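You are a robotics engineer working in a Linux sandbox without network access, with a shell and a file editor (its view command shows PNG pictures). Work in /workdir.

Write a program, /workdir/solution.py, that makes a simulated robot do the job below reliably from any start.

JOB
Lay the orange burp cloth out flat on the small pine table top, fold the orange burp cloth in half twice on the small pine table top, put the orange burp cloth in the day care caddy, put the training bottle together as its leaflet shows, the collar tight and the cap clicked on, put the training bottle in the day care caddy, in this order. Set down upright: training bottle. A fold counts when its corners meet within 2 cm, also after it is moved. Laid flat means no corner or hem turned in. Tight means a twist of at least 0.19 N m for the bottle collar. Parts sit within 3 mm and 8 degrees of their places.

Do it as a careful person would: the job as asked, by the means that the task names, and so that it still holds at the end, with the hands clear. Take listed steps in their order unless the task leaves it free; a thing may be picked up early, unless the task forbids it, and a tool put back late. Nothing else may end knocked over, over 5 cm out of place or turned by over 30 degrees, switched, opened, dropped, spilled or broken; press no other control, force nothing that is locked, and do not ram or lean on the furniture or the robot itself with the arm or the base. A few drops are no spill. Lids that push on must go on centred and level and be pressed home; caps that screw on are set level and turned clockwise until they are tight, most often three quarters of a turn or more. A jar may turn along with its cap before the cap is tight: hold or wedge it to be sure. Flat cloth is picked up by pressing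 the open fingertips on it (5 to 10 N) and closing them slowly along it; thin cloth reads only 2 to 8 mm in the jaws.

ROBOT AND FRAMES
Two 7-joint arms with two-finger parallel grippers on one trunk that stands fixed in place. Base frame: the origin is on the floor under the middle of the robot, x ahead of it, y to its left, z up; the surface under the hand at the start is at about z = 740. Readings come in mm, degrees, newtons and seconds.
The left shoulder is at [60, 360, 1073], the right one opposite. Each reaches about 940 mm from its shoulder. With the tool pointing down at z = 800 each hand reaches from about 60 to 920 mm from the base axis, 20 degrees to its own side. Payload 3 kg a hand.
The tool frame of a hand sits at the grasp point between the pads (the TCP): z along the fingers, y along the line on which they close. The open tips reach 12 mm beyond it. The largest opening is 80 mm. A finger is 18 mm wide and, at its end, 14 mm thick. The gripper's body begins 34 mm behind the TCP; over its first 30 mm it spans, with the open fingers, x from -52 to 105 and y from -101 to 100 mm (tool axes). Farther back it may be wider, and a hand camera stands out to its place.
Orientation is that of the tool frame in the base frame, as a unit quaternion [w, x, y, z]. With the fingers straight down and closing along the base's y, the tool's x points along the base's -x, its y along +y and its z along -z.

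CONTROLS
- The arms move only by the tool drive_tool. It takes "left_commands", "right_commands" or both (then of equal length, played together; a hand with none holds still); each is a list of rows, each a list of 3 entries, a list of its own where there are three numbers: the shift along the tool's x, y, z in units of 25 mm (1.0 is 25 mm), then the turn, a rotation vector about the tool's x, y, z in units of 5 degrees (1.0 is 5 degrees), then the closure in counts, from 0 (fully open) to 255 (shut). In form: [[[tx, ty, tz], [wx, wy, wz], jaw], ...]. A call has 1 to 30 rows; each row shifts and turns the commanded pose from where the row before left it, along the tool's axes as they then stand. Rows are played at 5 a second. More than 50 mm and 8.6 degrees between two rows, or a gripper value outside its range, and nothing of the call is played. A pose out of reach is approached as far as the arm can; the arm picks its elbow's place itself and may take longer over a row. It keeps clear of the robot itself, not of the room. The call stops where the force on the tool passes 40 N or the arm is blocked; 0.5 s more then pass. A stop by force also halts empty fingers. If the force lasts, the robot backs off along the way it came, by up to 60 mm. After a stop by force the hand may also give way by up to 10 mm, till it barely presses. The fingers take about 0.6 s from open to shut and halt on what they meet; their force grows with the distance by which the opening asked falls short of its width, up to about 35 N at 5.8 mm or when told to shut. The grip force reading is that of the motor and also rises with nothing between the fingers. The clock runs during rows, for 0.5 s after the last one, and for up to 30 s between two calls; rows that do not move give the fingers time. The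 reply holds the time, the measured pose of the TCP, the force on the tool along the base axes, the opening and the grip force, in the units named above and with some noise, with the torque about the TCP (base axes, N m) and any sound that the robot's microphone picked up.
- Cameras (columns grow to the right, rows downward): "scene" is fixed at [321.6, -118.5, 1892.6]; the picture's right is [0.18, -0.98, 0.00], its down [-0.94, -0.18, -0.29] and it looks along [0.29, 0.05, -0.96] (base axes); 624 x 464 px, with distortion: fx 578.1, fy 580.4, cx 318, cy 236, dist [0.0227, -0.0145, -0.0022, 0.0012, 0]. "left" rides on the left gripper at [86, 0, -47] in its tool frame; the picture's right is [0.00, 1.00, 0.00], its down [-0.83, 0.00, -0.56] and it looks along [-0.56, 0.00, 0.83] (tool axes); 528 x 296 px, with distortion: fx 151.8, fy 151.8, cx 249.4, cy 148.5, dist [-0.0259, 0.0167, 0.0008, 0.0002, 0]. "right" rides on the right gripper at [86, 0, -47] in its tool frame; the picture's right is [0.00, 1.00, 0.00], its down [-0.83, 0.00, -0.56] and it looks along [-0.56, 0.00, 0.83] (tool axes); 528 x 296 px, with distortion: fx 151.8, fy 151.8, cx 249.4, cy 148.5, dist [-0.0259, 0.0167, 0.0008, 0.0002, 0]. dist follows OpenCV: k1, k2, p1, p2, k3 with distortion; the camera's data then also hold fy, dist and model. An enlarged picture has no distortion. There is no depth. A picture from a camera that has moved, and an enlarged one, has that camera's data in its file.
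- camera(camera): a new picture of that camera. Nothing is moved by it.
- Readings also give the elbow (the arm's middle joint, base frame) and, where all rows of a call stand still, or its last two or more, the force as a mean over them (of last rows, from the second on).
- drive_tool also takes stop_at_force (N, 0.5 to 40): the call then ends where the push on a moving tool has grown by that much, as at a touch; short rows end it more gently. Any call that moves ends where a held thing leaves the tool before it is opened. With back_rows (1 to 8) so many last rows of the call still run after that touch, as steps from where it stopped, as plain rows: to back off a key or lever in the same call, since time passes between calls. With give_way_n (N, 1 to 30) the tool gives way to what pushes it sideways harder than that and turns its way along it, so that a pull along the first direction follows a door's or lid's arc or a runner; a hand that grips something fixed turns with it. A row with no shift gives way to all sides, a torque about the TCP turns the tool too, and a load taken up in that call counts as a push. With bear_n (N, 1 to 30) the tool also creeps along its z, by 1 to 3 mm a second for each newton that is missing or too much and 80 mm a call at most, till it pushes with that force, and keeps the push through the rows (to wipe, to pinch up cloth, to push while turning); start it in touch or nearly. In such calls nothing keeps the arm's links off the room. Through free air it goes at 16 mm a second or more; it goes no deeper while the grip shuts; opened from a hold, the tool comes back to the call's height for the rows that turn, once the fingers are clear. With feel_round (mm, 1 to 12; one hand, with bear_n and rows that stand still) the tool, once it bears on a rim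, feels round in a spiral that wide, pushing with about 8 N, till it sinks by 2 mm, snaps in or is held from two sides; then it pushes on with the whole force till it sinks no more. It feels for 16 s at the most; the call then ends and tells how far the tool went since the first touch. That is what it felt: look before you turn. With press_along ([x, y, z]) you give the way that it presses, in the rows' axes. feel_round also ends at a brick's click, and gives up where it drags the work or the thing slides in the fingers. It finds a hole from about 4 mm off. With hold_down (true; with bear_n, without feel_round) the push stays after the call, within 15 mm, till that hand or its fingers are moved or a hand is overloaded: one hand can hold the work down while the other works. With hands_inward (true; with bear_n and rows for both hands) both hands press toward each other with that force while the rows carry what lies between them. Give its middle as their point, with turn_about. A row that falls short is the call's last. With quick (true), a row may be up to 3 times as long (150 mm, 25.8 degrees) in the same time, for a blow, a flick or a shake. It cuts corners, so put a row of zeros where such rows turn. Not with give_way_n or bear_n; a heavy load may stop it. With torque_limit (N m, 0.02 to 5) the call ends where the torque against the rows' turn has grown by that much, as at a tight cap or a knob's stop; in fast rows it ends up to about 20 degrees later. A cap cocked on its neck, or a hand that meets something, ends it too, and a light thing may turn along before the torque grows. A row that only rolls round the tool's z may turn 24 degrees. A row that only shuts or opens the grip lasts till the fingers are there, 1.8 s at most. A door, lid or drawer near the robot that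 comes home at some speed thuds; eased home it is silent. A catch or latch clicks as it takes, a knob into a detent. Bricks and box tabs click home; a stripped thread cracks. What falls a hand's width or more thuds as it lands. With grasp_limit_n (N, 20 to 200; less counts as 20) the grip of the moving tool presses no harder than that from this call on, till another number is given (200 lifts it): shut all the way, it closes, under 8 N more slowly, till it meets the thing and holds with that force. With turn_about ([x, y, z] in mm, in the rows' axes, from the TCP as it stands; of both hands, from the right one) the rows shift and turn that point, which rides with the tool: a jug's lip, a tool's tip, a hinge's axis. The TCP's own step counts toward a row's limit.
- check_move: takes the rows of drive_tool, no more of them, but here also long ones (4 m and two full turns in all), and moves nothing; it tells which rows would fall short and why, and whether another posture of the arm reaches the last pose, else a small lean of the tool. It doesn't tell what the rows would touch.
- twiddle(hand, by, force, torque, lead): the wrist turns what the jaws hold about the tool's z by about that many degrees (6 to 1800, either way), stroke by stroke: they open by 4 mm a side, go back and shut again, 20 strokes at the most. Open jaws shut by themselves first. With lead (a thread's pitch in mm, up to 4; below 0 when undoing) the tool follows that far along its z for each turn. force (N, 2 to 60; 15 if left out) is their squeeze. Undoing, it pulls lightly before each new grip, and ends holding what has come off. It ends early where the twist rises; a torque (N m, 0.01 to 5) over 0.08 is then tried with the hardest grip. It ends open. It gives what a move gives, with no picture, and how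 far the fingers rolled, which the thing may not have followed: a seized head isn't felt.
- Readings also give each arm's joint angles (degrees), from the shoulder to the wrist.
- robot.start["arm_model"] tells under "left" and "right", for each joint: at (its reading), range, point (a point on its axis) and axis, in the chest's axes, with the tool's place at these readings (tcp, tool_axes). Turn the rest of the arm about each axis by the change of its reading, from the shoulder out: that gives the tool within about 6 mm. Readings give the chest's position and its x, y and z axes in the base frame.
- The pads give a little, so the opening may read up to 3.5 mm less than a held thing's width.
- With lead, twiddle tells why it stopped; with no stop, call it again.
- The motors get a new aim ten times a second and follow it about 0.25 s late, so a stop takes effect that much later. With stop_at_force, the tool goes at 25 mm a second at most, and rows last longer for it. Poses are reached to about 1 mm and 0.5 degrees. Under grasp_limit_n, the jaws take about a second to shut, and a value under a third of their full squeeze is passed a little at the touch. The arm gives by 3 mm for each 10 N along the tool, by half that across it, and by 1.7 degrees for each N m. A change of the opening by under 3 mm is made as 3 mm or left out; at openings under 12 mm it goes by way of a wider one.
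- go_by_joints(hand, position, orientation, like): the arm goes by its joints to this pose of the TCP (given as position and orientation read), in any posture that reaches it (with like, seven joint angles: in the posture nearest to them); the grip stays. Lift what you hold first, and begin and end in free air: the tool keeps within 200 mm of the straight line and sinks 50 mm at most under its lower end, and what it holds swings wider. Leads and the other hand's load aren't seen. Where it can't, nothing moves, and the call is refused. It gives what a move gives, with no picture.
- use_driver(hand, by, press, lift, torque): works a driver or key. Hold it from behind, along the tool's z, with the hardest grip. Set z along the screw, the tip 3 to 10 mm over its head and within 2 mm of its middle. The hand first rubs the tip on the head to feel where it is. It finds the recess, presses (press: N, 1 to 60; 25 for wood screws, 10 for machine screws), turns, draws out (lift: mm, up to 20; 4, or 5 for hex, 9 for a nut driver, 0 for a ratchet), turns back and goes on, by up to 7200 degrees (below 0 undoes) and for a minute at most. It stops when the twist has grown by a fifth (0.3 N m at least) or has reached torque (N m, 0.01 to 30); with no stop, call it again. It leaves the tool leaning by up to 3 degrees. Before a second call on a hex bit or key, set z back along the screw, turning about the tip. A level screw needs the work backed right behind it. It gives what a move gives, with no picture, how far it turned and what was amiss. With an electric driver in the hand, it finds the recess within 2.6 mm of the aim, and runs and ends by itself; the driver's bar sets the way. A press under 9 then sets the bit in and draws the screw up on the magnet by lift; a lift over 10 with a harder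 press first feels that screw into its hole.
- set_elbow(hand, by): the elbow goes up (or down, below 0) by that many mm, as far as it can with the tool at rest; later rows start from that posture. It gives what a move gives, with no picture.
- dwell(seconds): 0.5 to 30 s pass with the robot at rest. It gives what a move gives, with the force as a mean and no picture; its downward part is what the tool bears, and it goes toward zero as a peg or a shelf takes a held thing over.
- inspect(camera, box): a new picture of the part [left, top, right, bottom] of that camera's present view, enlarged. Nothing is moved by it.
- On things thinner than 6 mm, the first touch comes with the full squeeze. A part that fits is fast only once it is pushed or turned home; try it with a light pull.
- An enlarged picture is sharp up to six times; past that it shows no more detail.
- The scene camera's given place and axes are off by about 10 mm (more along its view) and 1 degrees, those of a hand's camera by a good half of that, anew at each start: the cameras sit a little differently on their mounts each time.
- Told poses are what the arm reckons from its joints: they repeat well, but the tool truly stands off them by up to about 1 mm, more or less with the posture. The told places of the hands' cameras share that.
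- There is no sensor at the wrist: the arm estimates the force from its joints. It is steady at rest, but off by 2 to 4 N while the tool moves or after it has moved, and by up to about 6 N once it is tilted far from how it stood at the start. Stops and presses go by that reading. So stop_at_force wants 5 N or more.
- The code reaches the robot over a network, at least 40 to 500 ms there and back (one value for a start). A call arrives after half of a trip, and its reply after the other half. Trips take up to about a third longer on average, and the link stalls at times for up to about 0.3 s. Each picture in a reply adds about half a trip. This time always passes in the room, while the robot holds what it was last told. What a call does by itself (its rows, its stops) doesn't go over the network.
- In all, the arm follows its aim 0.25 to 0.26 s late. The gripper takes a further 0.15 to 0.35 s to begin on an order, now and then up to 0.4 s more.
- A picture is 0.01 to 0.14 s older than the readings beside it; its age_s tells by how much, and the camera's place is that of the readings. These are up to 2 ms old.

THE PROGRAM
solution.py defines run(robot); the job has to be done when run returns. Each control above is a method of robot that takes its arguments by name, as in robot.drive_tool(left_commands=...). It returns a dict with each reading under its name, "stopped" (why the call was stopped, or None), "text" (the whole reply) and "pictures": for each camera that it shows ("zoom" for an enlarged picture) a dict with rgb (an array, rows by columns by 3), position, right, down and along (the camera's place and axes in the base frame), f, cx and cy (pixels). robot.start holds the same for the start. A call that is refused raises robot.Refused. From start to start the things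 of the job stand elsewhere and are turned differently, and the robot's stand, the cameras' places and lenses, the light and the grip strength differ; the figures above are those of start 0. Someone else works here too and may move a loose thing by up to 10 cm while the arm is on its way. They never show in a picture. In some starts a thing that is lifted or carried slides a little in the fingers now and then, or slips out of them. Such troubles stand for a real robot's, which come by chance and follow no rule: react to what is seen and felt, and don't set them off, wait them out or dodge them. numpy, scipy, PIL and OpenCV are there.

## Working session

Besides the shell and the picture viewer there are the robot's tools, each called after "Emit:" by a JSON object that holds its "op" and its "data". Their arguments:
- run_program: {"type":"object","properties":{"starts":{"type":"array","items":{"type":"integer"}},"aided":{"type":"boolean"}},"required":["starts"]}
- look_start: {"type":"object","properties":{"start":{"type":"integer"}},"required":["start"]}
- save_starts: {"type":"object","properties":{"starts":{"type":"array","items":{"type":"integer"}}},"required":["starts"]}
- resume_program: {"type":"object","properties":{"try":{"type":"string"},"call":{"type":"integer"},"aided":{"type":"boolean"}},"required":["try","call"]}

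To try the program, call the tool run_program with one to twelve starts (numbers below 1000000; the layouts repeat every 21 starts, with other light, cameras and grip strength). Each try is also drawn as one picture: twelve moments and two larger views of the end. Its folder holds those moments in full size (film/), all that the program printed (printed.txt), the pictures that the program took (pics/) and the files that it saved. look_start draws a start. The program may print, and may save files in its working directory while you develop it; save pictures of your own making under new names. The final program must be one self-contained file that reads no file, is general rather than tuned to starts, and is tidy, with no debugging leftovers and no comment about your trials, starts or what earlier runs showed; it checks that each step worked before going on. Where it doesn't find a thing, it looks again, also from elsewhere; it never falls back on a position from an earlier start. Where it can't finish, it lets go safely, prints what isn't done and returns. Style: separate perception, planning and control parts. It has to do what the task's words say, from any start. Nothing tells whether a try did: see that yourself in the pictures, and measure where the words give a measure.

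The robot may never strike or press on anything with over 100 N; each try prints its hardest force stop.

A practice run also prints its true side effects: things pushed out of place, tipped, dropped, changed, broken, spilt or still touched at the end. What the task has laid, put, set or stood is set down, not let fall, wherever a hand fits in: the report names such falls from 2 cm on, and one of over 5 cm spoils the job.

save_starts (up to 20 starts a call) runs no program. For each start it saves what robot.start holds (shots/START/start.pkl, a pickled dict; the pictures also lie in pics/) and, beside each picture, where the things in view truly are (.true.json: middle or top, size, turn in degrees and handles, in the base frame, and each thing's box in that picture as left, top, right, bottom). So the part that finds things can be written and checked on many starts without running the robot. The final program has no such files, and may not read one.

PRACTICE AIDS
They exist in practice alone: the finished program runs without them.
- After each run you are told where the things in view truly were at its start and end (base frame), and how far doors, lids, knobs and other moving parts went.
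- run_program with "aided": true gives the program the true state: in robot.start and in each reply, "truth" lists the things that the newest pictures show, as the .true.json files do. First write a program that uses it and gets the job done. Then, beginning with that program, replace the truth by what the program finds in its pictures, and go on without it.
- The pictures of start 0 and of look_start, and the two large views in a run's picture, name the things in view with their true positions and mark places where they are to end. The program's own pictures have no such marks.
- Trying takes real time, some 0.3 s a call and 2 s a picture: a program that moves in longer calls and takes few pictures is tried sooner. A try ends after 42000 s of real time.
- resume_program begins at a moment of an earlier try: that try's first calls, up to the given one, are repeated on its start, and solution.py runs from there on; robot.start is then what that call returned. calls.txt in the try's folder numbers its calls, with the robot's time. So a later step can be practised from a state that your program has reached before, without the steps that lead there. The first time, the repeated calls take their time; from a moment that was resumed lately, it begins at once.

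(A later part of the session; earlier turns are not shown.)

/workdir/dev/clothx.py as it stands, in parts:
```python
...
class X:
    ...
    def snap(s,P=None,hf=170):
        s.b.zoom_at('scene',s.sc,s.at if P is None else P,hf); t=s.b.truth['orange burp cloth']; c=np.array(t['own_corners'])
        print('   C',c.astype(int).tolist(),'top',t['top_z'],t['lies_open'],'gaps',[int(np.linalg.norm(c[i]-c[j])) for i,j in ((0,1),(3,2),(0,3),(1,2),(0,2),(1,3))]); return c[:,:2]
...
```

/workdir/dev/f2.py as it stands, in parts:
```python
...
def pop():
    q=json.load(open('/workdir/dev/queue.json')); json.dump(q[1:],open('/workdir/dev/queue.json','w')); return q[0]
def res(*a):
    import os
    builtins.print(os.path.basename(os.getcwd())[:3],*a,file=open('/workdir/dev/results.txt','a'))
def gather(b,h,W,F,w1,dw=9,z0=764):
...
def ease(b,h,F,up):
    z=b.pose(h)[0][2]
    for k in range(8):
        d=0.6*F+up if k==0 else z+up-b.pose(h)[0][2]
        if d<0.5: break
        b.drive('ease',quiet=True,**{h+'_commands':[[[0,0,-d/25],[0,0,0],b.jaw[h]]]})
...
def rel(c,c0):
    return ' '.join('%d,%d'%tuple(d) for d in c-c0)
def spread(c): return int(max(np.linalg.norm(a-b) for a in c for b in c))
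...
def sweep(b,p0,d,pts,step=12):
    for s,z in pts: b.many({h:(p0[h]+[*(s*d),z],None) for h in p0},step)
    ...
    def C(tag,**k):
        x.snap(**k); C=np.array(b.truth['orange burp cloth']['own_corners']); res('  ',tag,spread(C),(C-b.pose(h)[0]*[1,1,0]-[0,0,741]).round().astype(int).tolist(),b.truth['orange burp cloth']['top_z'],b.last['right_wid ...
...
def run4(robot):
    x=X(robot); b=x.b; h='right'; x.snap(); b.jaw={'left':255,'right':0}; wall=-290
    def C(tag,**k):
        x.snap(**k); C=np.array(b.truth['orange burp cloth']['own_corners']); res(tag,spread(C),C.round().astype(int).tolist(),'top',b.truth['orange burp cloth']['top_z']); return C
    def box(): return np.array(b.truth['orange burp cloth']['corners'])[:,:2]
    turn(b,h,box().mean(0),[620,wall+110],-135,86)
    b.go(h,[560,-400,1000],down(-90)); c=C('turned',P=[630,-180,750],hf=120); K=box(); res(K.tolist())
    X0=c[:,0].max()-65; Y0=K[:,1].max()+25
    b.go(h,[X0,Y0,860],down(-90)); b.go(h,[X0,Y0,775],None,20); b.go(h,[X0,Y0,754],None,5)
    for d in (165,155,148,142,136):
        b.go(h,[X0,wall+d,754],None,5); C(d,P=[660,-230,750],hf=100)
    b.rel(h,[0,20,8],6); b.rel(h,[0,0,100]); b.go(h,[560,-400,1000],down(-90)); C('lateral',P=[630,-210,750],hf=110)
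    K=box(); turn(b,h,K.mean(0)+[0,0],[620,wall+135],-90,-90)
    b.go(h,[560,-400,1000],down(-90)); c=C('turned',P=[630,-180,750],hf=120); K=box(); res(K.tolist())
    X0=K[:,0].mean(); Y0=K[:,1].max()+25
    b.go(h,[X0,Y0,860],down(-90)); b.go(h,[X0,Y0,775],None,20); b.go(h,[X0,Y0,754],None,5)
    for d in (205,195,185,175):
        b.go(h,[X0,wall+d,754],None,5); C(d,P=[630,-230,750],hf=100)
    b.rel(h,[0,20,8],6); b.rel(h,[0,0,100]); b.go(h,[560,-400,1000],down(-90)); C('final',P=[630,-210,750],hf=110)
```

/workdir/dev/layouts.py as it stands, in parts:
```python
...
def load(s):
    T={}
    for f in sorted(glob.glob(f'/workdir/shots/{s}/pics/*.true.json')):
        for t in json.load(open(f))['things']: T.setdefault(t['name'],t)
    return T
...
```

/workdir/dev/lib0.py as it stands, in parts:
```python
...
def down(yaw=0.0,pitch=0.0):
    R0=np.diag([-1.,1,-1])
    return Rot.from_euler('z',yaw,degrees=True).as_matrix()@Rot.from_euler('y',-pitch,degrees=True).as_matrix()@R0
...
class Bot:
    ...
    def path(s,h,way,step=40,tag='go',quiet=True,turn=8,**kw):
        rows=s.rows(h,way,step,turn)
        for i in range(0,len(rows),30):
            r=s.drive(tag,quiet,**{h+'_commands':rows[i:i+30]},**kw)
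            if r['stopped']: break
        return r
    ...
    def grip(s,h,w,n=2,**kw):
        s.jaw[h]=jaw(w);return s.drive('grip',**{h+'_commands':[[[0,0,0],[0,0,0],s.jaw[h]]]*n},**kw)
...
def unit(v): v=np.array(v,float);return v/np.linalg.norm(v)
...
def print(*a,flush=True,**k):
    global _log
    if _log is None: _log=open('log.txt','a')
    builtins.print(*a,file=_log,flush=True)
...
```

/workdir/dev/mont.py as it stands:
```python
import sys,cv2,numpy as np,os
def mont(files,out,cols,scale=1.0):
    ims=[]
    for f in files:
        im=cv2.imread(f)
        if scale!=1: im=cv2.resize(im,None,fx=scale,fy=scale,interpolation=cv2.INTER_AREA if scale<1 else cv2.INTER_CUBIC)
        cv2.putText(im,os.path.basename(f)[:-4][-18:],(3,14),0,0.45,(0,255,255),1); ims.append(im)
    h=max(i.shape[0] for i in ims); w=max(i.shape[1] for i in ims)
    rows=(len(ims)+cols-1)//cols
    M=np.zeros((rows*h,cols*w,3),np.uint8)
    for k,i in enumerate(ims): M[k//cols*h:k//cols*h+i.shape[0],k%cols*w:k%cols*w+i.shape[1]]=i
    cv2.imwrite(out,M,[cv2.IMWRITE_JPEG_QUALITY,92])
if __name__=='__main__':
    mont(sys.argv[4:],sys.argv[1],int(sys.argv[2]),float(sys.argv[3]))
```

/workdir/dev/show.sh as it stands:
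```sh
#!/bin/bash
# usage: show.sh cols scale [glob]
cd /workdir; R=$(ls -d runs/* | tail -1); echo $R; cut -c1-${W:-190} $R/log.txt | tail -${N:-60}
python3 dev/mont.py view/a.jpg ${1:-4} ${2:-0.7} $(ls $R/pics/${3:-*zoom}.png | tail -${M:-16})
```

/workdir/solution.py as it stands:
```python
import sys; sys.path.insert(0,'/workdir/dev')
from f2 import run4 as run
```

```bash
cd /workdir; grep ^051 dev/results.txt; N=14 dev/show.sh 4 0.6 | grep -v '   C '
```

```text
051 turned 34 [[558, -128, 743], [556, -128, 741], [579, -154, 741], [568, -144, 741]] top 757.0
051 [[557.0, 39.0], [579.0, -154.0], [708.0, -140.0], [694.0, 44.0]]
051 165 34 [[698, -226, 743], [697, -228, 741], [731, -224, 741], [716, -228, 741]] top 758.0
051 155 34 [[703, -227, 743], [702, -229, 741], [736, -223, 741], [721, -228, 741]] top 758.0
051 148 34 [[704, -228, 743], [703, -230, 741], [737, -223, 741], [723, -228, 741]] top 758.0
051 142 34 [[704, -228, 743], [703, -230, 741], [737, -223, 741], [723, -228, 741]] top 758.0
051 136 34 [[704, -228, 743], [703, -230, 741], [737, -223, 741], [723, -228, 741]] top 759.0
051 lateral 34 [[704, -228, 743], [703, -230, 741], [737, -223, 741], [723, -228, 741]] top 757.0
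051 turned 34 [[585, -228, 743], [584, -229, 741], [611, -250, 741], [598, -242, 741]] top 757.0
051 [[554.0, -66.0], [611.0, -250.0], [735.0, -214.0], [687.0, -34.0]]
051 205 34 [[582, -266, 743], [581, -267, 741], [608, -288, 741], [595, -280, 741]] top 768.0
051 195 31 [[582, -272, 745], [581, -273, 741], [608, -289, 741], [595, -286, 743]] top 769.0
051 185 26 [[582, -280, 746], [582, -281, 741], [606, -289, 741], [595, -289, 747]] top 770.0
051 175 25 [[582, -287, 748], [582, -288, 743], [606, -289, 741], [598, -286, 751]] top 771.0
051 final 24 [[583, -286, 748], [582, -287, 743], [606, -289, 741], [598, -286, 751]] top 763.0
runs/051_start15
[240.1/111] touch right [679.8, -124.2, 755.4] F=[-1.7, 0.5, 0.9] w=78.4 g=0.0 ['stopped in row 11 (right hand): the force on the tool changed by as mu']
[241.1/114] multi right [679.9, -124.2, 755.1] F=[-2.4, 0.2, 3.9] w=78.4 g=0.0 
[243.9/127] multi right [647.1, -140.7, 754.8] F=[1.1, -0.1, 3.2] w=78.4 g=0.0 ['right hand out of reach, approached as far as the arm can: row 11 (row']
```

View /workdir/view/a.jpg

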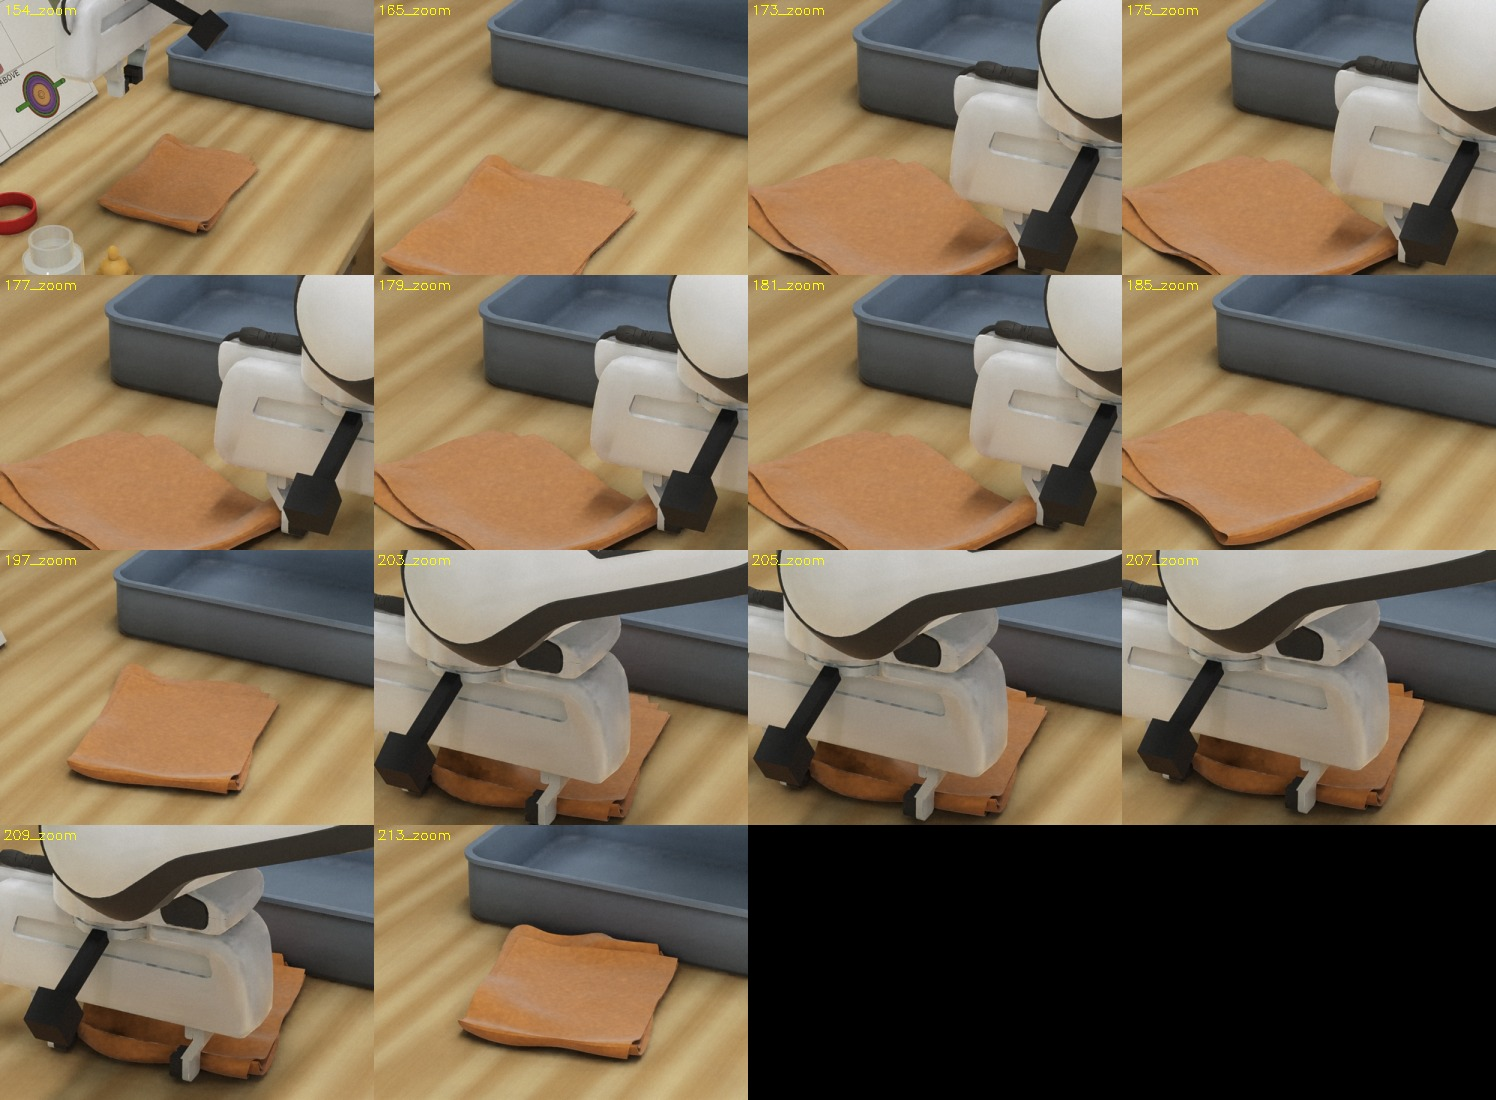

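```bash
cd /workdir; python3 -c "
import pickle
s=pickle.load(open('shots/15/start.pkl','rb'))
for h in ('left','right'):
    m=s['arm_model'][h]
    print(h,{k:v for k,v in m.items() if k!='joints'} if isinstance(m,dict) else type(m))
    for j in m['joints']: print(j)
"; grep -v '   C ' runs/051_start15/log.txt | head -5 | cut -c1-250
```

```text
left {'at': [0.99, -5.14, 3.09, 122.42, 0.49, 62.74, 4.14], 'range': [[-164.0, 164.0], [-99.0, 99.0], [-164.0, 164.0], [6.0, 174.0], [-164.0, 164.0], [-33.0, 179.0], [-209.0, 119.0]], 'point': [[60.0, 360.0, 0.0], [60.0, 360.0, 0.0], [31.7, 360.5, 314.7], [113.7, 354.6, 322.1], [491.8, 328.2, 219.4], [491.8, 328.2, 219.4], [579.5, 322.0, 112.3]], 'axis': [[0.0, 0.0, -1.0], [0.0174, 0.9998, 0.0], [0.0896, -0.0016, -0.996], [0.071, 0.9975, 0.0048], [-0.8866, 0.0609, 0.4584], [0.0671, 0.9977, -0.0028], [0.0007, 0.0027, 1.0]], 'slides': [False, False, False, False, False, False, False], 'tcp': [579.5, 321.7, 12.3], 'tool_axes': [[-1.0, -0.0051, 0.0007], [-0.0051, 1.0, -0.0027], [-0.0007, -0.0027, -1.0]]}
[195.0/16] touch right [633.1, -47.0, 755.6] F=[-1.5, -1.4, 1.9] w=78.4 g=0.0 ['stopped in row 10 (right hand): the force on the tool changed by as mu']
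[196.0/20] multi right [633.1, -47.0, 755.3] F=[-2.0, -1.5, 4.5] w=78.4 g=0.1 
[196.9/24] multi right [632.0, -48.5, 755.0] F=[-1.3, 0.5, 3.6] w=78.4 g=0.4 ['right hand out of reach, approached as far as the arm can: row 1 (row ']
[240.1/111] touch right [679.8, -124.2, 755.4] F=[-1.7, 0.5, 0.9] w=78.4 g=0.0 ['stopped in row 11 (right hand): the force on the tool changed by as mu']
[241.1/114] multi right [679.9, -124.2, 755.1] F=[-2.4, 0.2, 3.9] w=78.4 g=0.0 Traceback (most recent call last):
  File "<string>", line 7, in <module>
    for j in m['joints']: print(j)
             ~^^^^^^^^^^
KeyError: 'joints'
```

```bash
cd /workdir; python3 -c "
import pickle
s=pickle.load(open('shots/15/start.pkl','rb'))
m=s['arm_model']['right']; print(m); print(s['right_joint angles'], s['right_position'],s['right_orientation'])
"; sed -n '160,166p;190,194p' runs/051_start15/calls.txt | cut -c1-260
```

```text
{'at': [7.28, 8.41, 4.81, 109.62, -0.78, 61.99, 12.41], 'range': [[-164.0, 164.0], [-99.0, 99.0], [-164.0, 164.0], [6.0, 174.0], [-164.0, 164.0], [-33.0, 179.0], [-209.0, 119.0]], 'point': [[60.0, -360.0, 0.0], [60.0, -360.0, 0.0], [105.9, -354.1, 312.6], [185.7, -337.0, 300.6], [554.8, -256.9, 193.1], [554.8, -256.9, 193.1], [640.8, -237.9, 86.1]], 'axis': [[0.0, 0.0, 1.0], [-0.1268, 0.9919, 0.0], [0.1451, 0.0186, 0.9892], [-0.2086, 0.9779, 0.0123], [0.8623, 0.1898, -0.4695], [-0.2149, 0.9766, 0.0002], [0.0001, 0.0002, -1.0]], 'slides': [False, False, False, False, False, False, False], 'tcp': [640.8, -237.9, -13.9], 'tool_axes': [[-1.0, 0.0001, -0.0001], [0.0001, 1.0, 0.0002], [0.0001, 0.0002, -1.0]]}
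[7.3, 8.4, 4.8, 109.6, -0.8, 62.0, 12.4] [640.9, -237.6, 1059.0] [0.0, 0.0, 1.0, 0.0]
160 256.1 s drive_tool
161 260.0 s drive_tool
162 260.1 s inspect
163 261.2 s drive_tool
164 261.3 s inspect
165 262.6 s drive_tool
166 262.7 s inspect
```

```bash
cd /workdir; sed -i 's/\[620,wall+110\],-135,86)/[620,wall+130],-45,86)/; s/\[620,wall+135\],-90,-90)/[620,wall+140],45,-90)/' dev/f2.py; grep -n 'turn(b,h' dev/f2.py
```

```text
131:def turn(b,h,P,Q,y0,deg,F=5,W=78,step=8):
144:    turn(b,h,box().mean(0),[620,wall+130],-45,86)
151:    K=box(); turn(b,h,K.mean(0)+[0,0],[620,wall+140],45,-90)
```

Emit:
{"op": "resume_program", "data": {"try": "033_start15", "call": 117, "aided": true}}

```text
start 15: the program ran to its end; ended at 262 s after 54 calls; force stops 0; side effects: none; picture: runs/052_start15/film.png
truly, at the start (base frame, mm): orange burp cloth middle [606.0, -102.0, 751.0], its own corners [[505.0, -196.0, 741.0], [737.0, -275.0, 746.0], [709.0, -6.0, 741.0], [475.0, 71.0, 742.0]], 59% lying open; small pine table top top [760.0, -82.0, 740.0], turned 90.0 degrees; day caddy top [620.0, -395.0, 744.0], turned -90.0 degrees; training bottle middle [621.0, 231.0, 789.0], turned 8.0 degrees; name band middle [774.0, 111.0, 749.0], turned 20.0 degrees; handle ring middle [487.0, 285.0, 757.0], turned -90.0 degrees; air vent middle [473.0, 146.0, 751.0], turned 128.0 degrees; bottle nipple middle [608.0, 148.0, 758.0], turned 151.0 degrees; bottle collar middle [636.0, 323.0, 752.0], turned -114.0 degrees; travel cap middle [807.0, 231.0, 761.0], turned -62.0 degrees; day care caddy middle [620.0, -395.0, 770.0], turned -90.0 degrees; lemon bar middle [550.0, 483.0, 754.0], turned -89.0 degrees; chocolate chip blondie middle [660.0, 483.0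, 754.0], turned -93.0 degrees; small baking sheet middle [605.0, 520.0, 746.0], turned -90.0 degrees; fudge brownie middle [550.0, 558.0, 754.0], turned -87.0 degrees; raspberry bar middle [660.0, 558.0, 754.0], turned -91.0 degrees
truly, at the end (base frame, mm): orange burp cloth middle [585.0, -194.0, 744.0], its own corners [[632.0, -280.0, 757.0], [628.0, -280.0, 741.0], [665.0, -278.0, 741.0], [652.0, -279.0, 741.0]], 27% lying open; small pine table top top [760.0, -82.0, 740.0], turned 90.0 degrees; day caddy top [571.0, -389.0, 744.0], turned -87.0 degrees; training bottle middle [621.0, 231.0, 789.0], turned 8.0 degrees; name band middle [776.0, 112.0, 749.0], turned 19.0 degrees; handle ring middle [487.0, 285.0, 757.0], turned -90.0 degrees; air vent middle [473.0, 146.0, 751.0], turned 128.0 degrees; bottle nipple middle [608.0, 148.0, 758.0], turned 151.0 degrees; bottle collar middle [636.0, 323.0, 752.0], turned -114.0 degrees; travel cap middle [807.0, 231.0, 761.0], turned -62.0 degrees; day care caddy middle [571.0, -389.0, 770.0], turned -87.0 degrees
```

```bash
cd /workdir; grep ^052 dev/results.txt; N=14 dev/show.sh 5 0.48 | grep -v '   C '
```

```text
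052 turned 35 [[692, -236, 743], [692, -239, 741], [720, -218, 741], [709, -229, 741]] top 757.0
052 [[530.0, -90.0], [525.0, -227.0], [720.0, -218.0], [717.0, -89.0]]
052 165 34 [[684, -280, 743], [684, -282, 741], [713, -263, 741], [701, -273, 741]] top 757.0
052 155 35 [[682, -289, 750], [684, -289, 741], [712, -273, 741], [700, -283, 741]] top 757.0
052 148 33 [[683, -289, 750], [684, -289, 741], [712, -276, 741], [700, -286, 741]] top 757.0
052 142 33 [[683, -289, 751], [684, -289, 741], [713, -279, 741], [701, -289, 741]] top 758.0
052 136 31 [[684, -289, 751], [684, -289, 741], [713, -281, 741], [702, -289, 741]] top 760.0
052 lateral 31 [[684, -289, 751], [684, -289, 741], [713, -280, 741], [702, -289, 741]] top 758.0
052 turned 35 [[622, -280, 747], [625, -281, 741], [657, -279, 741], [647, -280, 741]] top 758.0
052 [[479.0, -203.0], [657.0, -279.0], [710.0, -163.0], [540.0, -80.0]]
052 205 34 [[625, -281, 751], [625, -281, 741], [658, -279, 741], [647, -280, 741]] top 757.0
052 195 36 [[628, -280, 754], [625, -281, 741], [661, -279, 741], [648, -280, 741]] top 763.0
052 185 36 [[630, -280, 756], [627, -280, 741], [663, -279, 741], [650, -279, 741]] top 771.0
052 175 37 [[632, -280, 757], [628, -280, 741], [665, -278, 741], [652, -279, 741]] top 774.0
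052 final 37 [[632, -280, 757], [628, -280, 741], [665, -278, 741], [652, -279, 741]] top 761.0
runs/052_start15
[233.8/123] touch right [619.3, -216.2, 764.3] F=[-0.7, 1.0, -0.7] w=77.8 g=0.2 ['stopped in row 4 (right hand): the force on the tool changed by as muc']
[234.9/127] multi right [620.1, -216.3, 763.7] F=[0.0, 1.4, 5.1] w=77.8 g=0.0 
[239.5/148] multi right [618.3, -149.8, 754.6] F=[-1.4, -1.2, 4.6] w=77.8 g=0.1 
```

View /workdir/view/a.jpg

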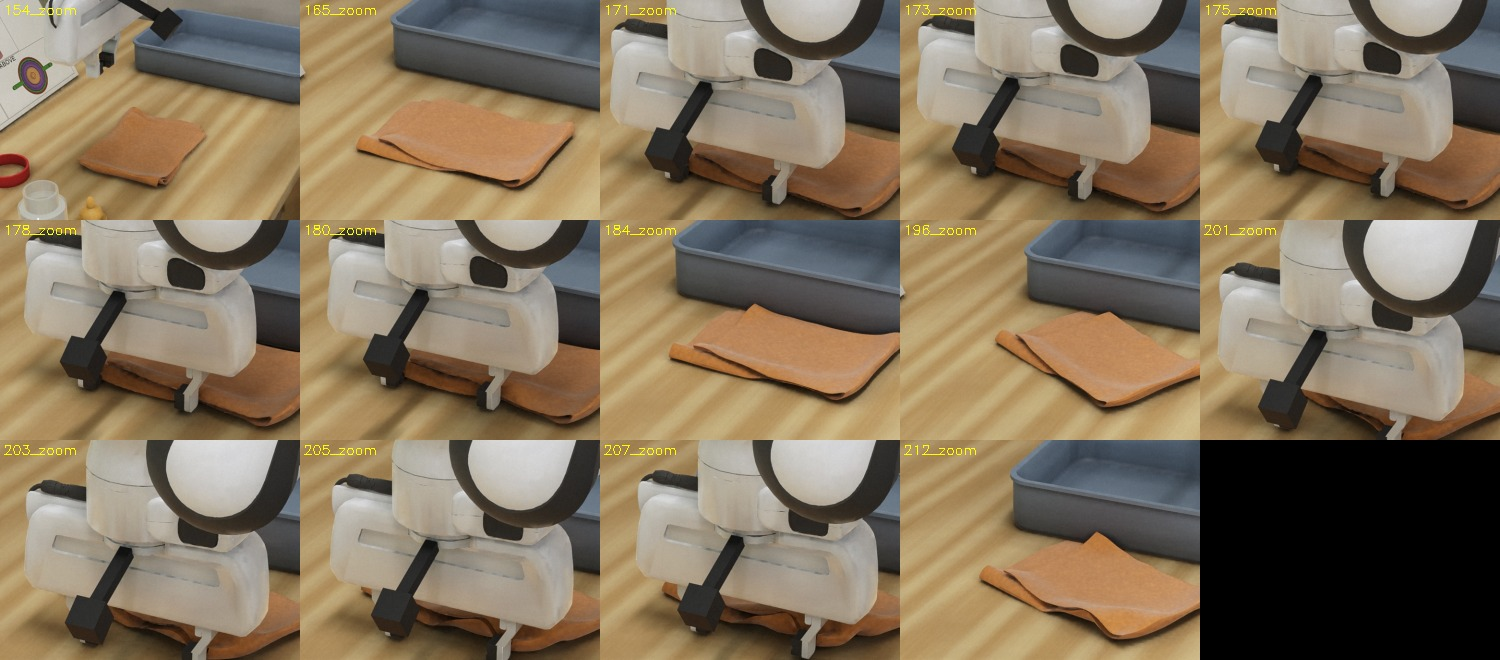

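```bash
cd /workdir; for r in runs/0[0-4]*; do echo "$r $(wc -l < $r/solution.py) $(grep -o -E 'fold[A-Za-z0-9]*|pinch[0-9]*|edge|drag|run[0-9]|gather' $r/solution.py | sort -u | tr '\n' ' ')"; done; grep -v '^05' dev/results.txt | cut -c1-170 | head -90
```

```text
runs/003_start0 15 
runs/004_start19 11 
runs/005_start19 39 
runs/006_start19 32 
runs/007_start19 29 
runs/008_start19 21 drag 
runs/009_start19 27 
runs/010_start19 25 
runs/011_start19 30 
runs/012_start19 22 
runs/013_start15 32 pinch 
runs/014_start15 28 
runs/015_start8 33 pinch2 
runs/016_start8 34 pinch2 
runs/017_start8 29 drag pinch2 
runs/018_start15 23 pinch2 
runs/019_start15 22 pinch2 
runs/020_start15 16 pinch2 
runs/021_start15 22 pinch2 
runs/022_start15 17 drag pinch2 
runs/023_start15 7 fold1 fold2 
runs/024_start15 6 fold2 
runs/025_start15 16 
runs/026_start15 6 fold2 
runs/027_start15 6 fold2 
runs/028_start15 25 pinch2 
runs/029_start15 16 
runs/030_start15 2 
runs/031_start15 2 
runs/032_start15 2 
runs/033_start15 18 
runs/034_start15 16 drag 
runs/035_start15 4 foldH1 foldH2 
runs/036_start15 4 foldH1 foldH2 
runs/037_start15 19 gather 
runs/038_start15 2 run2 
runs/039_start15 2 run2 
runs/040_start15 2 run2 
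runs/041_start15 2 run2 
runs/042_start15 2 run2 
runs/043_start15 14 
runs/044_start15 19 gather 
runs/045_start15 21 gather 
runs/046_start15 21 gather 
runs/047_start15 2 run3 
runs/048_start15 2 run3 
runs/049_start15 2 run3 
```

```bash
cd /workdir; for r in 014 037; do echo == $r; cat runs/${r}_start15/solution.py; done; python3 dev/mont.py view/a.jpg 5 0.48 $(ls runs/037_start15/pics/*zoom.png | tail -10)  $(ls runs/014_start15/pics/*zoom.png | tail -10); cat dev/results.txt | wc -l
```

```text
== 014
import sys; sys.path.insert(0,'/workdir/dev')
from lib0 import *
def run(robot):
    b=Bot(robot); sc=b.cam('scene')
    def snap(P=None,hf=130): b.zoom_at('scene',sc,[600,-60,780] if P is None else P,hf); return b.cloth()[:,:2]
    c=snap()
    trials=[(1,'A',44,14,7,4),(3,'A',44,14,7,4),(0,'D',44,26,7,4),(1,'D',36,26,7,4),(3,'D',56,26,7,6),(0,'A',36,14,10,4),(1,'A',56,10,7,6),(3,'A',36,14,7,8)]
    for k,kind,W,m,F,dw in trials:
        h='right' if k<2 else 'left'
        u=unit(c[[1,0,3,2][k]]-c[k]); v=unit(c[[3,2,1,0][k]]-c[k])
        if kind=='A': P=c[k]+(m+W/2)*u+14*v; d=u
        else: d=unit(u+v); P=c[k]+(m+W/2)*d
        yaw=np.degrees(np.arctan2(d[1],d[0]))+90
        yaw=(yaw+(180 if h=='right' else 0))%180-(180 if h=='right' else 0)
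        if yaw>110: yaw-=180
        b.jaw[h]=jaw(W)
        print('TRIAL',k,kind,W,m,F,dw,P,yaw)
        b.path(h,[([*P,860],down(yaw)),([*P,775],None)],step=30)
        b.go(h,[*P,760],down(yaw),10)
        z=[[0,0,0],[0,0,0],b.jaw[h]]
        b.drive('touch',**{h+'_commands':[[[0,0,1.5/25],[0,0,0],b.jaw[h]]]*16},stop_at_force=5)
        b.drive('bear',**{h+'_commands':[z]*3},bear_n=F)
        ws=list(np.arange(W-dw,3,-dw))+[0]
        b.multi({h:[(None,None)]*len(ws)},ws,quiet=False,bear_n=F)
        b.rel(h,[0,0,15],quiet=False)
        snap(b.pose(h)[0]-[0,0,10],35)
        b.rel(h,[0,0,-15]); b.grip(h,W,quiet=True); b.rel(h,[0,0,120])
        c=snap()
== 037
import sys; sys.path.insert(0,'/workdir/dev')
from f2 import *
def run(robot):
    x=X(robot); b=x.b; h='right'; b.jaw={'left':255,'right':255}
    for e in pop():
        o=dict(dx=70,W=78,F=12,w1=36,up=10,bias=0); o.update(e)
        c=c0=x.snap()
        v=unit(c[2]+c[3]-c[0]-c[1]); u=np.array([v[1],-v[0]]); yaw=np.degrees(np.arctan2(u[1],u[0])); M=np.array([u,v]).T
        P=c.mean(0)+o['dx']*u+o['bias']*v; b.jaw[h]=jaw(o['W'])
        def loc(c): return ((c-b.pose(h)[0][:2])@M).round().astype(int).tolist()
        for z in (800,785): b.go(h,[*P,z],down(yaw),25)
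        b.go(h,[*P,770],None,10); res(e,'before',loc(c))
        gather(b,h,o['W'],o['F'],o['w1']); ease(b,h,o['F'],o['up']); p=b.pose(h)[0]
        c=x.snap([*P,760],80); res('    gather',loc(c),b.truth['orange burp cloth']['top_z'])
        b.grip(h,0,n=3); b.go(h,[*p[:2],753+85],None,12); c=x.snap([*P,790],120); L=np.array(loc(c))
        res('    lift',b.last[h+'_width'],loc(c),'asym',L[:,1].sum()/2,'skew',(L[2:,0].sum()-L[:2,0].sum())/2,b.truth['orange burp cloth']['top_z'])
        b.go(h,[*p[:2],765],None,8); b.grip(h,14,n=1,quiet=True)
        b.drive('touch',quiet=True,**{h+'_commands':[[[0,0,1.5/25],[0,0,0],b.jaw[h]]]*20},stop_at_force=5)
        ws=[14,14,25,36,47,58,69,79]; b.multi({h:[(None,None)]*len(ws)},ws,bear_n=8); ease(b,h,8,20); b.rel(h,[0,0,30])
38
```

View /workdir/view/a.jpg

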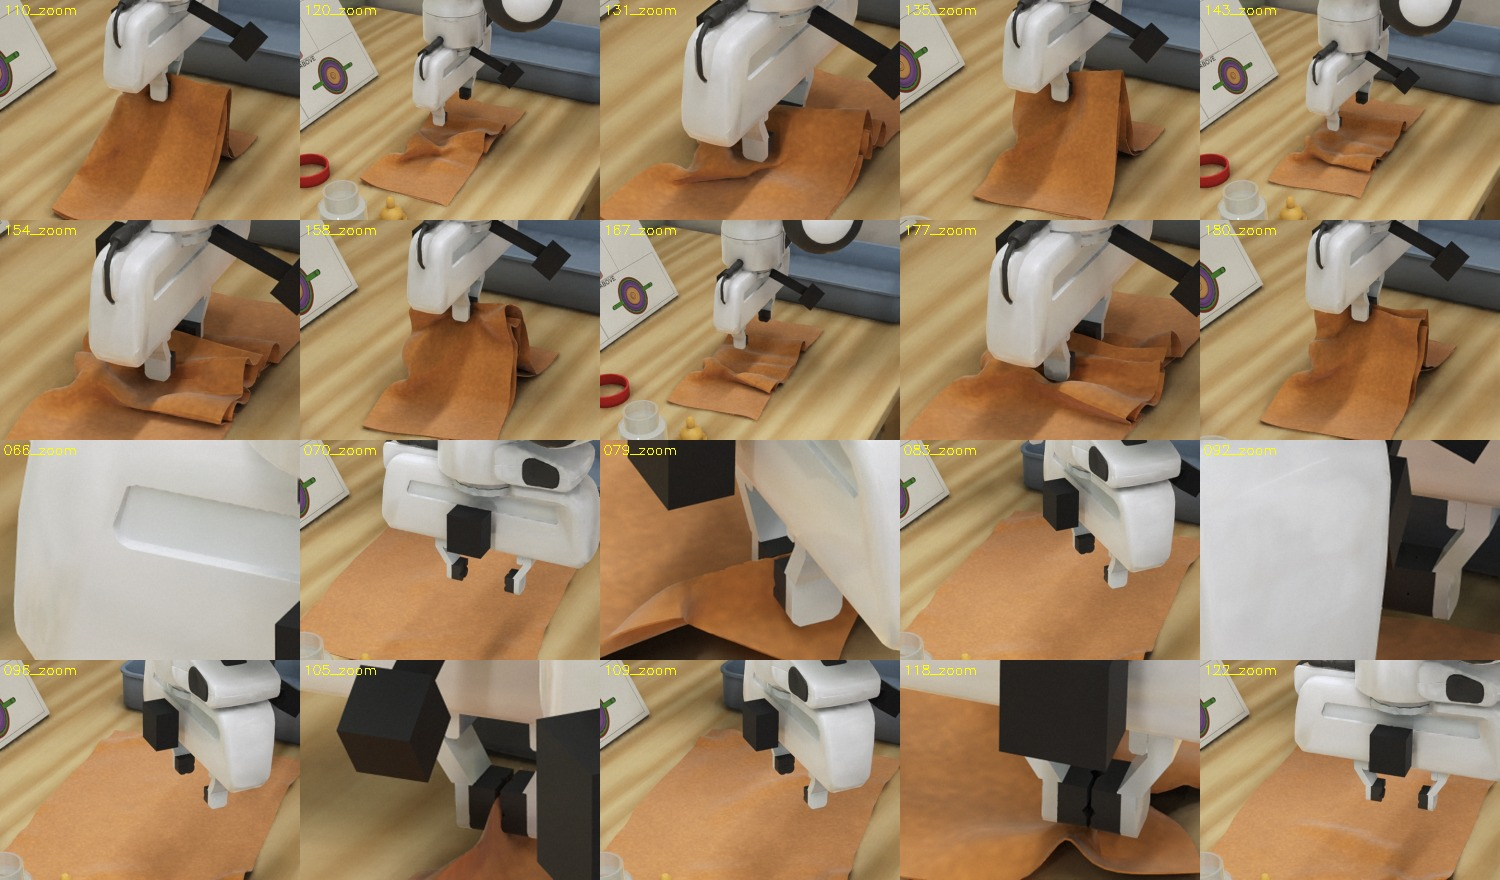

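```bash
cd /workdir; for r in 025 018; do echo == $r; tail -n +3 runs/${r}_start15/solution.py | cut -c1-230; done; python3 dev/mont.py view/a.jpg 5 0.48 $(ls runs/025_start15/pics/*zoom.png | tail -10)  $(ls runs/018_start15/pics/*zoom.png | tail -5); grep '  C' runs/025_start15/log.txt | tail -3
```

```text
== 025
def run(robot):
    x=X(robot); c=x.snap(); b=x.b; h='right'
    b.go('left',[620,300,1200],down(90))
    v=unit(c[2]+c[3]-c[0]-c[1]); u=np.array([v[1],-v[0]]); yaw=np.degrees(np.arctan2(u[1],u[0]))
    P=c.mean(0)+50*u; b.jaw[h]=jaw(78)
    for z in (900,785): b.go(h,[*P,z],down(yaw),25)
    b.go(h,[*P,762],down(yaw),10)
    b.drive('touch',**{h+'_commands':[[[0,0,1.5/25],[0,0,0],b.jaw[h]]]*20},stop_at_force=5)
    b.multi({h:[(None,None)]*3},bear_n=12,quiet=False)
    print(b.last['right_orientation'])
    for w in (73,68,60,50,40,28,16,8,0):
        b.multi({h:[(None,None)]},[w],quiet=False,bear_n=12); x.snap([*P,760],55)
    b.rel(h,[0,0,40],10); x.snap(b.pose(h)[0]-[0,0,10],55)
    b.rel(h,[0,0,130],14); x.snap(b.pose(h)[0]-[0,0,10],55)
== 018
def run(robot):
    b=Bot(robot); sc=b.cam('scene')
    def snap(P=None,hf=170): b.zoom_at('scene',sc,[610,-60,790] if P is None else P,hf); return b.cloth()[:,:2]
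    c=snap()
    u=unit(c[1]-c[0]+c[2]-c[3]); v=np.array([-u[1],u[0]]); yaw=np.degrees(np.arctan2(u[1],u[0]))
    W=42; s=50
    P={'right':(c[1]+c[0])/2+s*v,'left':(c[2]+c[3])/2-s*v}; Y={'right':yaw-90,'left':yaw+90}
    b.jaw={'left':jaw(W),'right':jaw(W)}
    for z in (900,775): b.both([([*P['left'],z],down(Y['left']))],[([*P['right'],z],down(Y['right']))],step=25)
    b.pinch2(['left','right'],W)
    p0={h:b.pose(h)[0] for h in P}
    L=136-W/2
    b.many({h:(p0[h]+[0,0,L*.6],None) for h in P},12); snap()
    b.many({h:(p0[h]+[0,0,L+15],None) for h in P},12); snap()
    way={h:lay(p0[h]+[*(-90*u),L],u,L,762) for h in P}
    b.many({h:(way[h][0]+[0,0,5],None) for h in P},12)
    for a,z in ((0,6),(6,14),(14,22)):
        b.multi({h:[(q,down(Y[h])) for q in way[h][a:z]] for h in P},quiet=False); snap()
    b.multi({h:[(None,None)]*2 for h in P},[20,40],quiet=False)
    snap(b.pose('left')[0]-[0,0,10],60)
    b.many({h:(b.pose(h)[0]+[0,0,150],None) for h in P},20); snap()
   C [[543, -213, 741], [557, -228, 741], [554, 95, 743], [533, 82, 741]] top 769.0 0.44 gaps [20, 24, 295, 323, 308, 310]
   C [[542, -212, 742], [556, -227, 741], [555, 89, 744], [533, 74, 741]] top 803.0 0.43 gaps [20, 26, 286, 316, 301, 301]
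   C [[535, -69, 752], [542, -82, 741], [568, -53, 741], [542, -66, 752]] top 933.0 0.1 gaps [18, 31, 7, 38, 38, 19]
```

View /workdir/view/a.jpg

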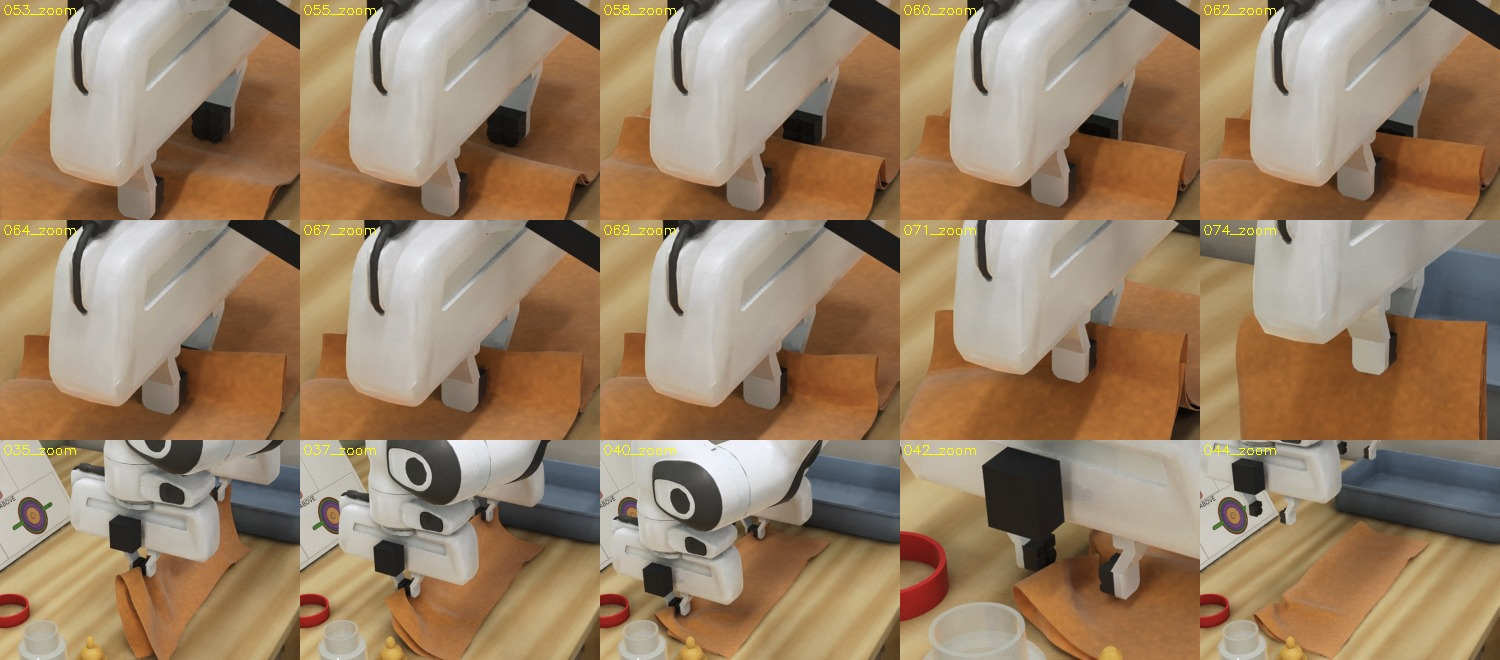

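```bash
cd /workdir; cat >> dev/f2.py <<'E'
def score(x,tag,**k):
    x.snap(**k); t=x.b.truth['orange burp cloth']; C=np.array(t['own_corners']); f=lambda d:'(%d,%d,%d)'%tuple(d)
    res('  ',tag,'spread',spread(C),'R-L',f((C[0]+C[1]-C[2]-C[3])/2),'gapR',f(C[1]-C[0]),'gapL',f(C[2]-C[3]),'top',t['top_z'],'w',x.b.last['right_width'],x.b.last['left_width']); return C
def run5(robot):
    o=dict(dx=70,W=78,F=12,w1=36,up=10,bias=0,dyaw=0,side=0); o.update(e:=pop()); res(e)
    x=X(robot); b=x.b; h='right'; c=x.snap(); b.jaw={'left':255,'right':255}
    v=unit(c[2]+c[3]-c[0]-c[1]); u=np.array([v[1],-v[0]]); yaw=np.degrees(np.arctan2(u[1],u[0]))+o['dyaw']
    P=c.mean(0)+o['dx']*u+o['bias']*v; b.jaw[h]=jaw(o['W'])
    for z in (850,785): b.go(h,[*P,z],down(yaw),25)
    gather(b,h,o['W'],o['F'],o['w1']); ease(b,h,o['F'],o['up']); b.grip(h,0,n=3)
    p0={h:np.array([*P,753])}; b.rel(h,[0,0,25],8); sweep(b,p0,v,[(0,215)],16); score(x,'hang',P=[*P,850],hf=150)
    sweep(b,p0,v,[(-130,215)],25); sweep(b,p0,v,[(-130,195),(-95,170),(60,40),(95,18)])
    b.grip(h,20,n=1,quiet=True); b.rel(h,[*(40*v),12],6); b.rel(h,[0,0,150],30); score(x,'final',P=[*(P+[0,0]),750],hf=120)
E
cat > solution.py <<'E'
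import sys; sys.path.insert(0,'/workdir/dev')
from f2 import run5 as run
E
echo '[{"bias":-12},{"bias":12},{"bias":-12,"dx":50},{"bias":-12,"dx":90}]' > dev/queue.json; : > dev/results.txt
```

```text
(no output)
```

Emit:
{"op": "resume_program", "data": {"try": "029_start15", "call": 72, "aided": true}}

```text
start 15: the program ran to its end; ended at 141 s after 22 calls; force stops 0; side effects: none; picture: runs/053_start15/film.png
truly, at the start (base frame, mm): orange burp cloth middle [606.0, -102.0, 751.0], its own corners [[505.0, -196.0, 741.0], [737.0, -275.0, 746.0], [709.0, -6.0, 741.0], [475.0, 71.0, 742.0]], 59% lying open; small pine table top top [760.0, -82.0, 740.0], turned 90.0 degrees; day caddy top [620.0, -395.0, 744.0], turned -90.0 degrees; training bottle middle [621.0, 231.0, 789.0], turned 8.0 degrees; name band middle [774.0, 111.0, 749.0], turned 20.0 degrees; handle ring middle [487.0, 285.0, 757.0], turned -90.0 degrees; air vent middle [473.0, 146.0, 751.0], turned 128.0 degrees; bottle nipple middle [608.0, 148.0, 758.0], turned 151.0 degrees; bottle collar middle [636.0, 323.0, 752.0], turned -114.0 degrees; travel cap middle [807.0, 231.0, 761.0], turned -62.0 degrees; day care caddy middle [620.0, -395.0, 770.0], turned -90.0 degrees; lemon bar middle [550.0, 483.0, 754.0], turned -89.0 degrees; chocolate chip blondie middle [660.0, 483.0, 754.0], turned -93.0 degrees; small baking sheet middle [605.0, 520.0, 746.0], turned -90.0 degrees; fudge brownie middle [550.0, 558.0, 754.0], turned -87.0 degrees; raspberry bar middle [660.0, 558.0, 754.0], turned -91.0 degrees
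truly, at the end (base frame, mm): orange burp cloth middle [632.0, -64.0, 744.0], its own corners [[564.0, -132.0, 744.0], [575.0, -140.0, 741.0], [608.0, -190.0, 741.0], [580.0, -174.0, 743.0]], 31% lying open; small pine table top top [760.0, -82.0, 740.0], turned 90.0 degrees; training bottle middle [621.0, 231.0, 789.0], turned 8.0 degrees; name band middle [776.0, 112.0, 749.0], turned 19.0 degrees; handle ring middle [487.0, 285.0, 757.0], turned -90.0 degrees; air vent middle [473.0, 146.0, 751.0], turned 128.0 degrees; bottle nipple middle [608.0, 148.0, 758.0], turned 151.0 degrees; bottle collar middle [636.0, 323.0, 752.0], turned -114.0 degrees; travel cap middle [807.0, 231.0, 761.0], turned -62.0 degrees; bottle leaflet middle [960.0, -11.0, 873.0], turned -90.0 degrees
```

Emit:
{"op": "resume_program", "data": {"try": "029_start15", "call": 72, "aided": true}}

```text
start 15: the program ran to its end; ended at 139 s after 22 calls; force stops 0; side effects: none; picture: runs/054_start15/film.png
truly, at the start (base frame, mm): orange burp cloth middle [606.0, -102.0, 751.0], its own corners [[505.0, -196.0, 741.0], [737.0, -275.0, 746.0], [709.0, -6.0, 741.0], [475.0, 71.0, 742.0]], 59% lying open; small pine table top top [760.0, -82.0, 740.0], turned 90.0 degrees; day caddy top [620.0, -395.0, 744.0], turned -90.0 degrees; training bottle middle [621.0, 231.0, 789.0], turned 8.0 degrees; name band middle [774.0, 111.0, 749.0], turned 20.0 degrees; handle ring middle [487.0, 285.0, 757.0], turned -90.0 degrees; air vent middle [473.0, 146.0, 751.0], turned 128.0 degrees; bottle nipple middle [608.0, 148.0, 758.0], turned 151.0 degrees; bottle collar middle [636.0, 323.0, 752.0], turned -114.0 degrees; travel cap middle [807.0, 231.0, 761.0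], turned -62.0 degrees; day care caddy middle [620.0, -395.0, 770.0], turned -90.0 degrees; lemon bar middle [550.0, 483.0, 754.0], turned -89.0 degrees; chocolate chip blondie middle [660.0, 483.0, 754.0], turned -93.0 degrees; small baking sheet middle [605.0, 520.0, 746.0], turned -90.0 degrees; fudge brownie middle [550.0, 558.0, 754.0], turned -87.0 degrees; raspberry bar middle [660.0, 558.0, 754.0], turned -91.0 degrees
truly, at the end (base frame, mm): orange burp cloth middle [621.0, -44.0, 745.0], its own corners [[559.0, -160.0, 741.0], [558.0, -156.0, 741.0], [575.0, -121.0, 741.0], [560.0, -104.0, 741.0]], 28% lying open; small pine table top top [760.0, -82.0, 740.0], turned 90.0 degrees; training bottle middle [621.0, 231.0, 789.0], turned 8.0 degrees; name band middle [776.0, 112.0, 749.0], turned 19.0 degrees; handle ring middle [487.0, 285.0, 757.0], turned -90.0 degrees; air vent middle [473.0, 146.0, 751.0], turned 128.0 degrees; bottle nipple middle [608.0, 148.0, 758.0], turned 151.0 degrees; bottle collar middle [636.0, 323.0, 752.0], turned -114.0 degrees; travel cap middle [807.0, 231.0, 761.0], turned -62.0 degrees; bottle leaflet middle [960.0, -11.0, 873.0], turned -90.0 degrees; chocolate chip blondie middle [660.0, 483.0, 754.0], turned -93.0 degrees
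```

Emit:
{"op": "resume_program", "data": {"try": "029_start15", "call": 72, "aided": true}}

```text
start 15: the program ran to its end; ended at 141 s after 22 calls; force stops 0; side effects: none; picture: runs/055_start15/film.png
truly, at the start (base frame, mm): orange burp cloth middle [606.0, -102.0, 751.0], its own corners [[505.0, -196.0, 741.0], [737.0, -275.0, 746.0], [709.0, -6.0, 741.0], [475.0, 71.0, 742.0]], 59% lying open; small pine table top top [760.0, -82.0, 740.0], turned 90.0 degrees; day caddy top [620.0, -395.0, 744.0], turned -90.0 degrees; training bottle middle [621.0, 231.0, 789.0], turned 8.0 degrees; name band middle [774.0, 111.0, 749.0], turned 20.0 degrees; handle ring middle [487.0, 285.0, 757.0], turned -90.0 degrees; air vent middle [473.0, 146.0, 751.0], turned 128.0 degrees; bottle nipple middle [608.0, 148.0, 758.0], turned 151.0 degrees; bottle collar middle [636.0, 323.0, 752.0], turned -114.0 degrees; travel cap middle [807.0, 231.0, 761.0], turned -62.0 degrees; day care caddy middle [620.0, -395.0, 770.0], turned -90.0 degrees; lemon bar middle [550.0, 483.0, 754.0], turned -89.0 degrees; chocolate chip blondie middle [660.0, 483.0, 754.0], turned -93.0 degrees; small baking sheet middle [605.0, 520.0, 746.0], turned -90.0 degrees; fudge brownie middle [550.0, 558.0, 754.0], turned -87.0 degrees; raspberry bar middle [660.0, 558.0, 754.0], turned -91.0 degrees
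truly, at the end (base frame, mm): orange burp cloth middle [629.0, -98.0, 754.0], its own corners [[549.0, -144.0, 747.0], [646.0, -207.0, 741.0], [624.0, -97.0, 741.0], [574.0, -160.0, 742.0]], 28% lying open; small pine table top top [760.0, -82.0, 740.0], turned 90.0 degrees; training bottle middle [621.0, 231.0, 789.0], turned 8.0 degrees; name band middle [776.0, 112.0, 749.0], turned 19.0 degrees; handle ring middle [487.0, 285.0, 757.0], turned -90.0 degrees; air vent middle [473.0, 146.0, 751.0], turned 128.0 degrees; bottle nipple middle [608.0, 148.0, 758.0], turned 151.0 degrees; bottle collar middle [636.0, 323.0, 752.0], turned -114.0 degrees; travel cap middle [807.0, 231.0, 761.0], turned -62.0 degrees; bottle leaflet middle [960.0, -11.0, 873.0], turned -90.0 degrees
```

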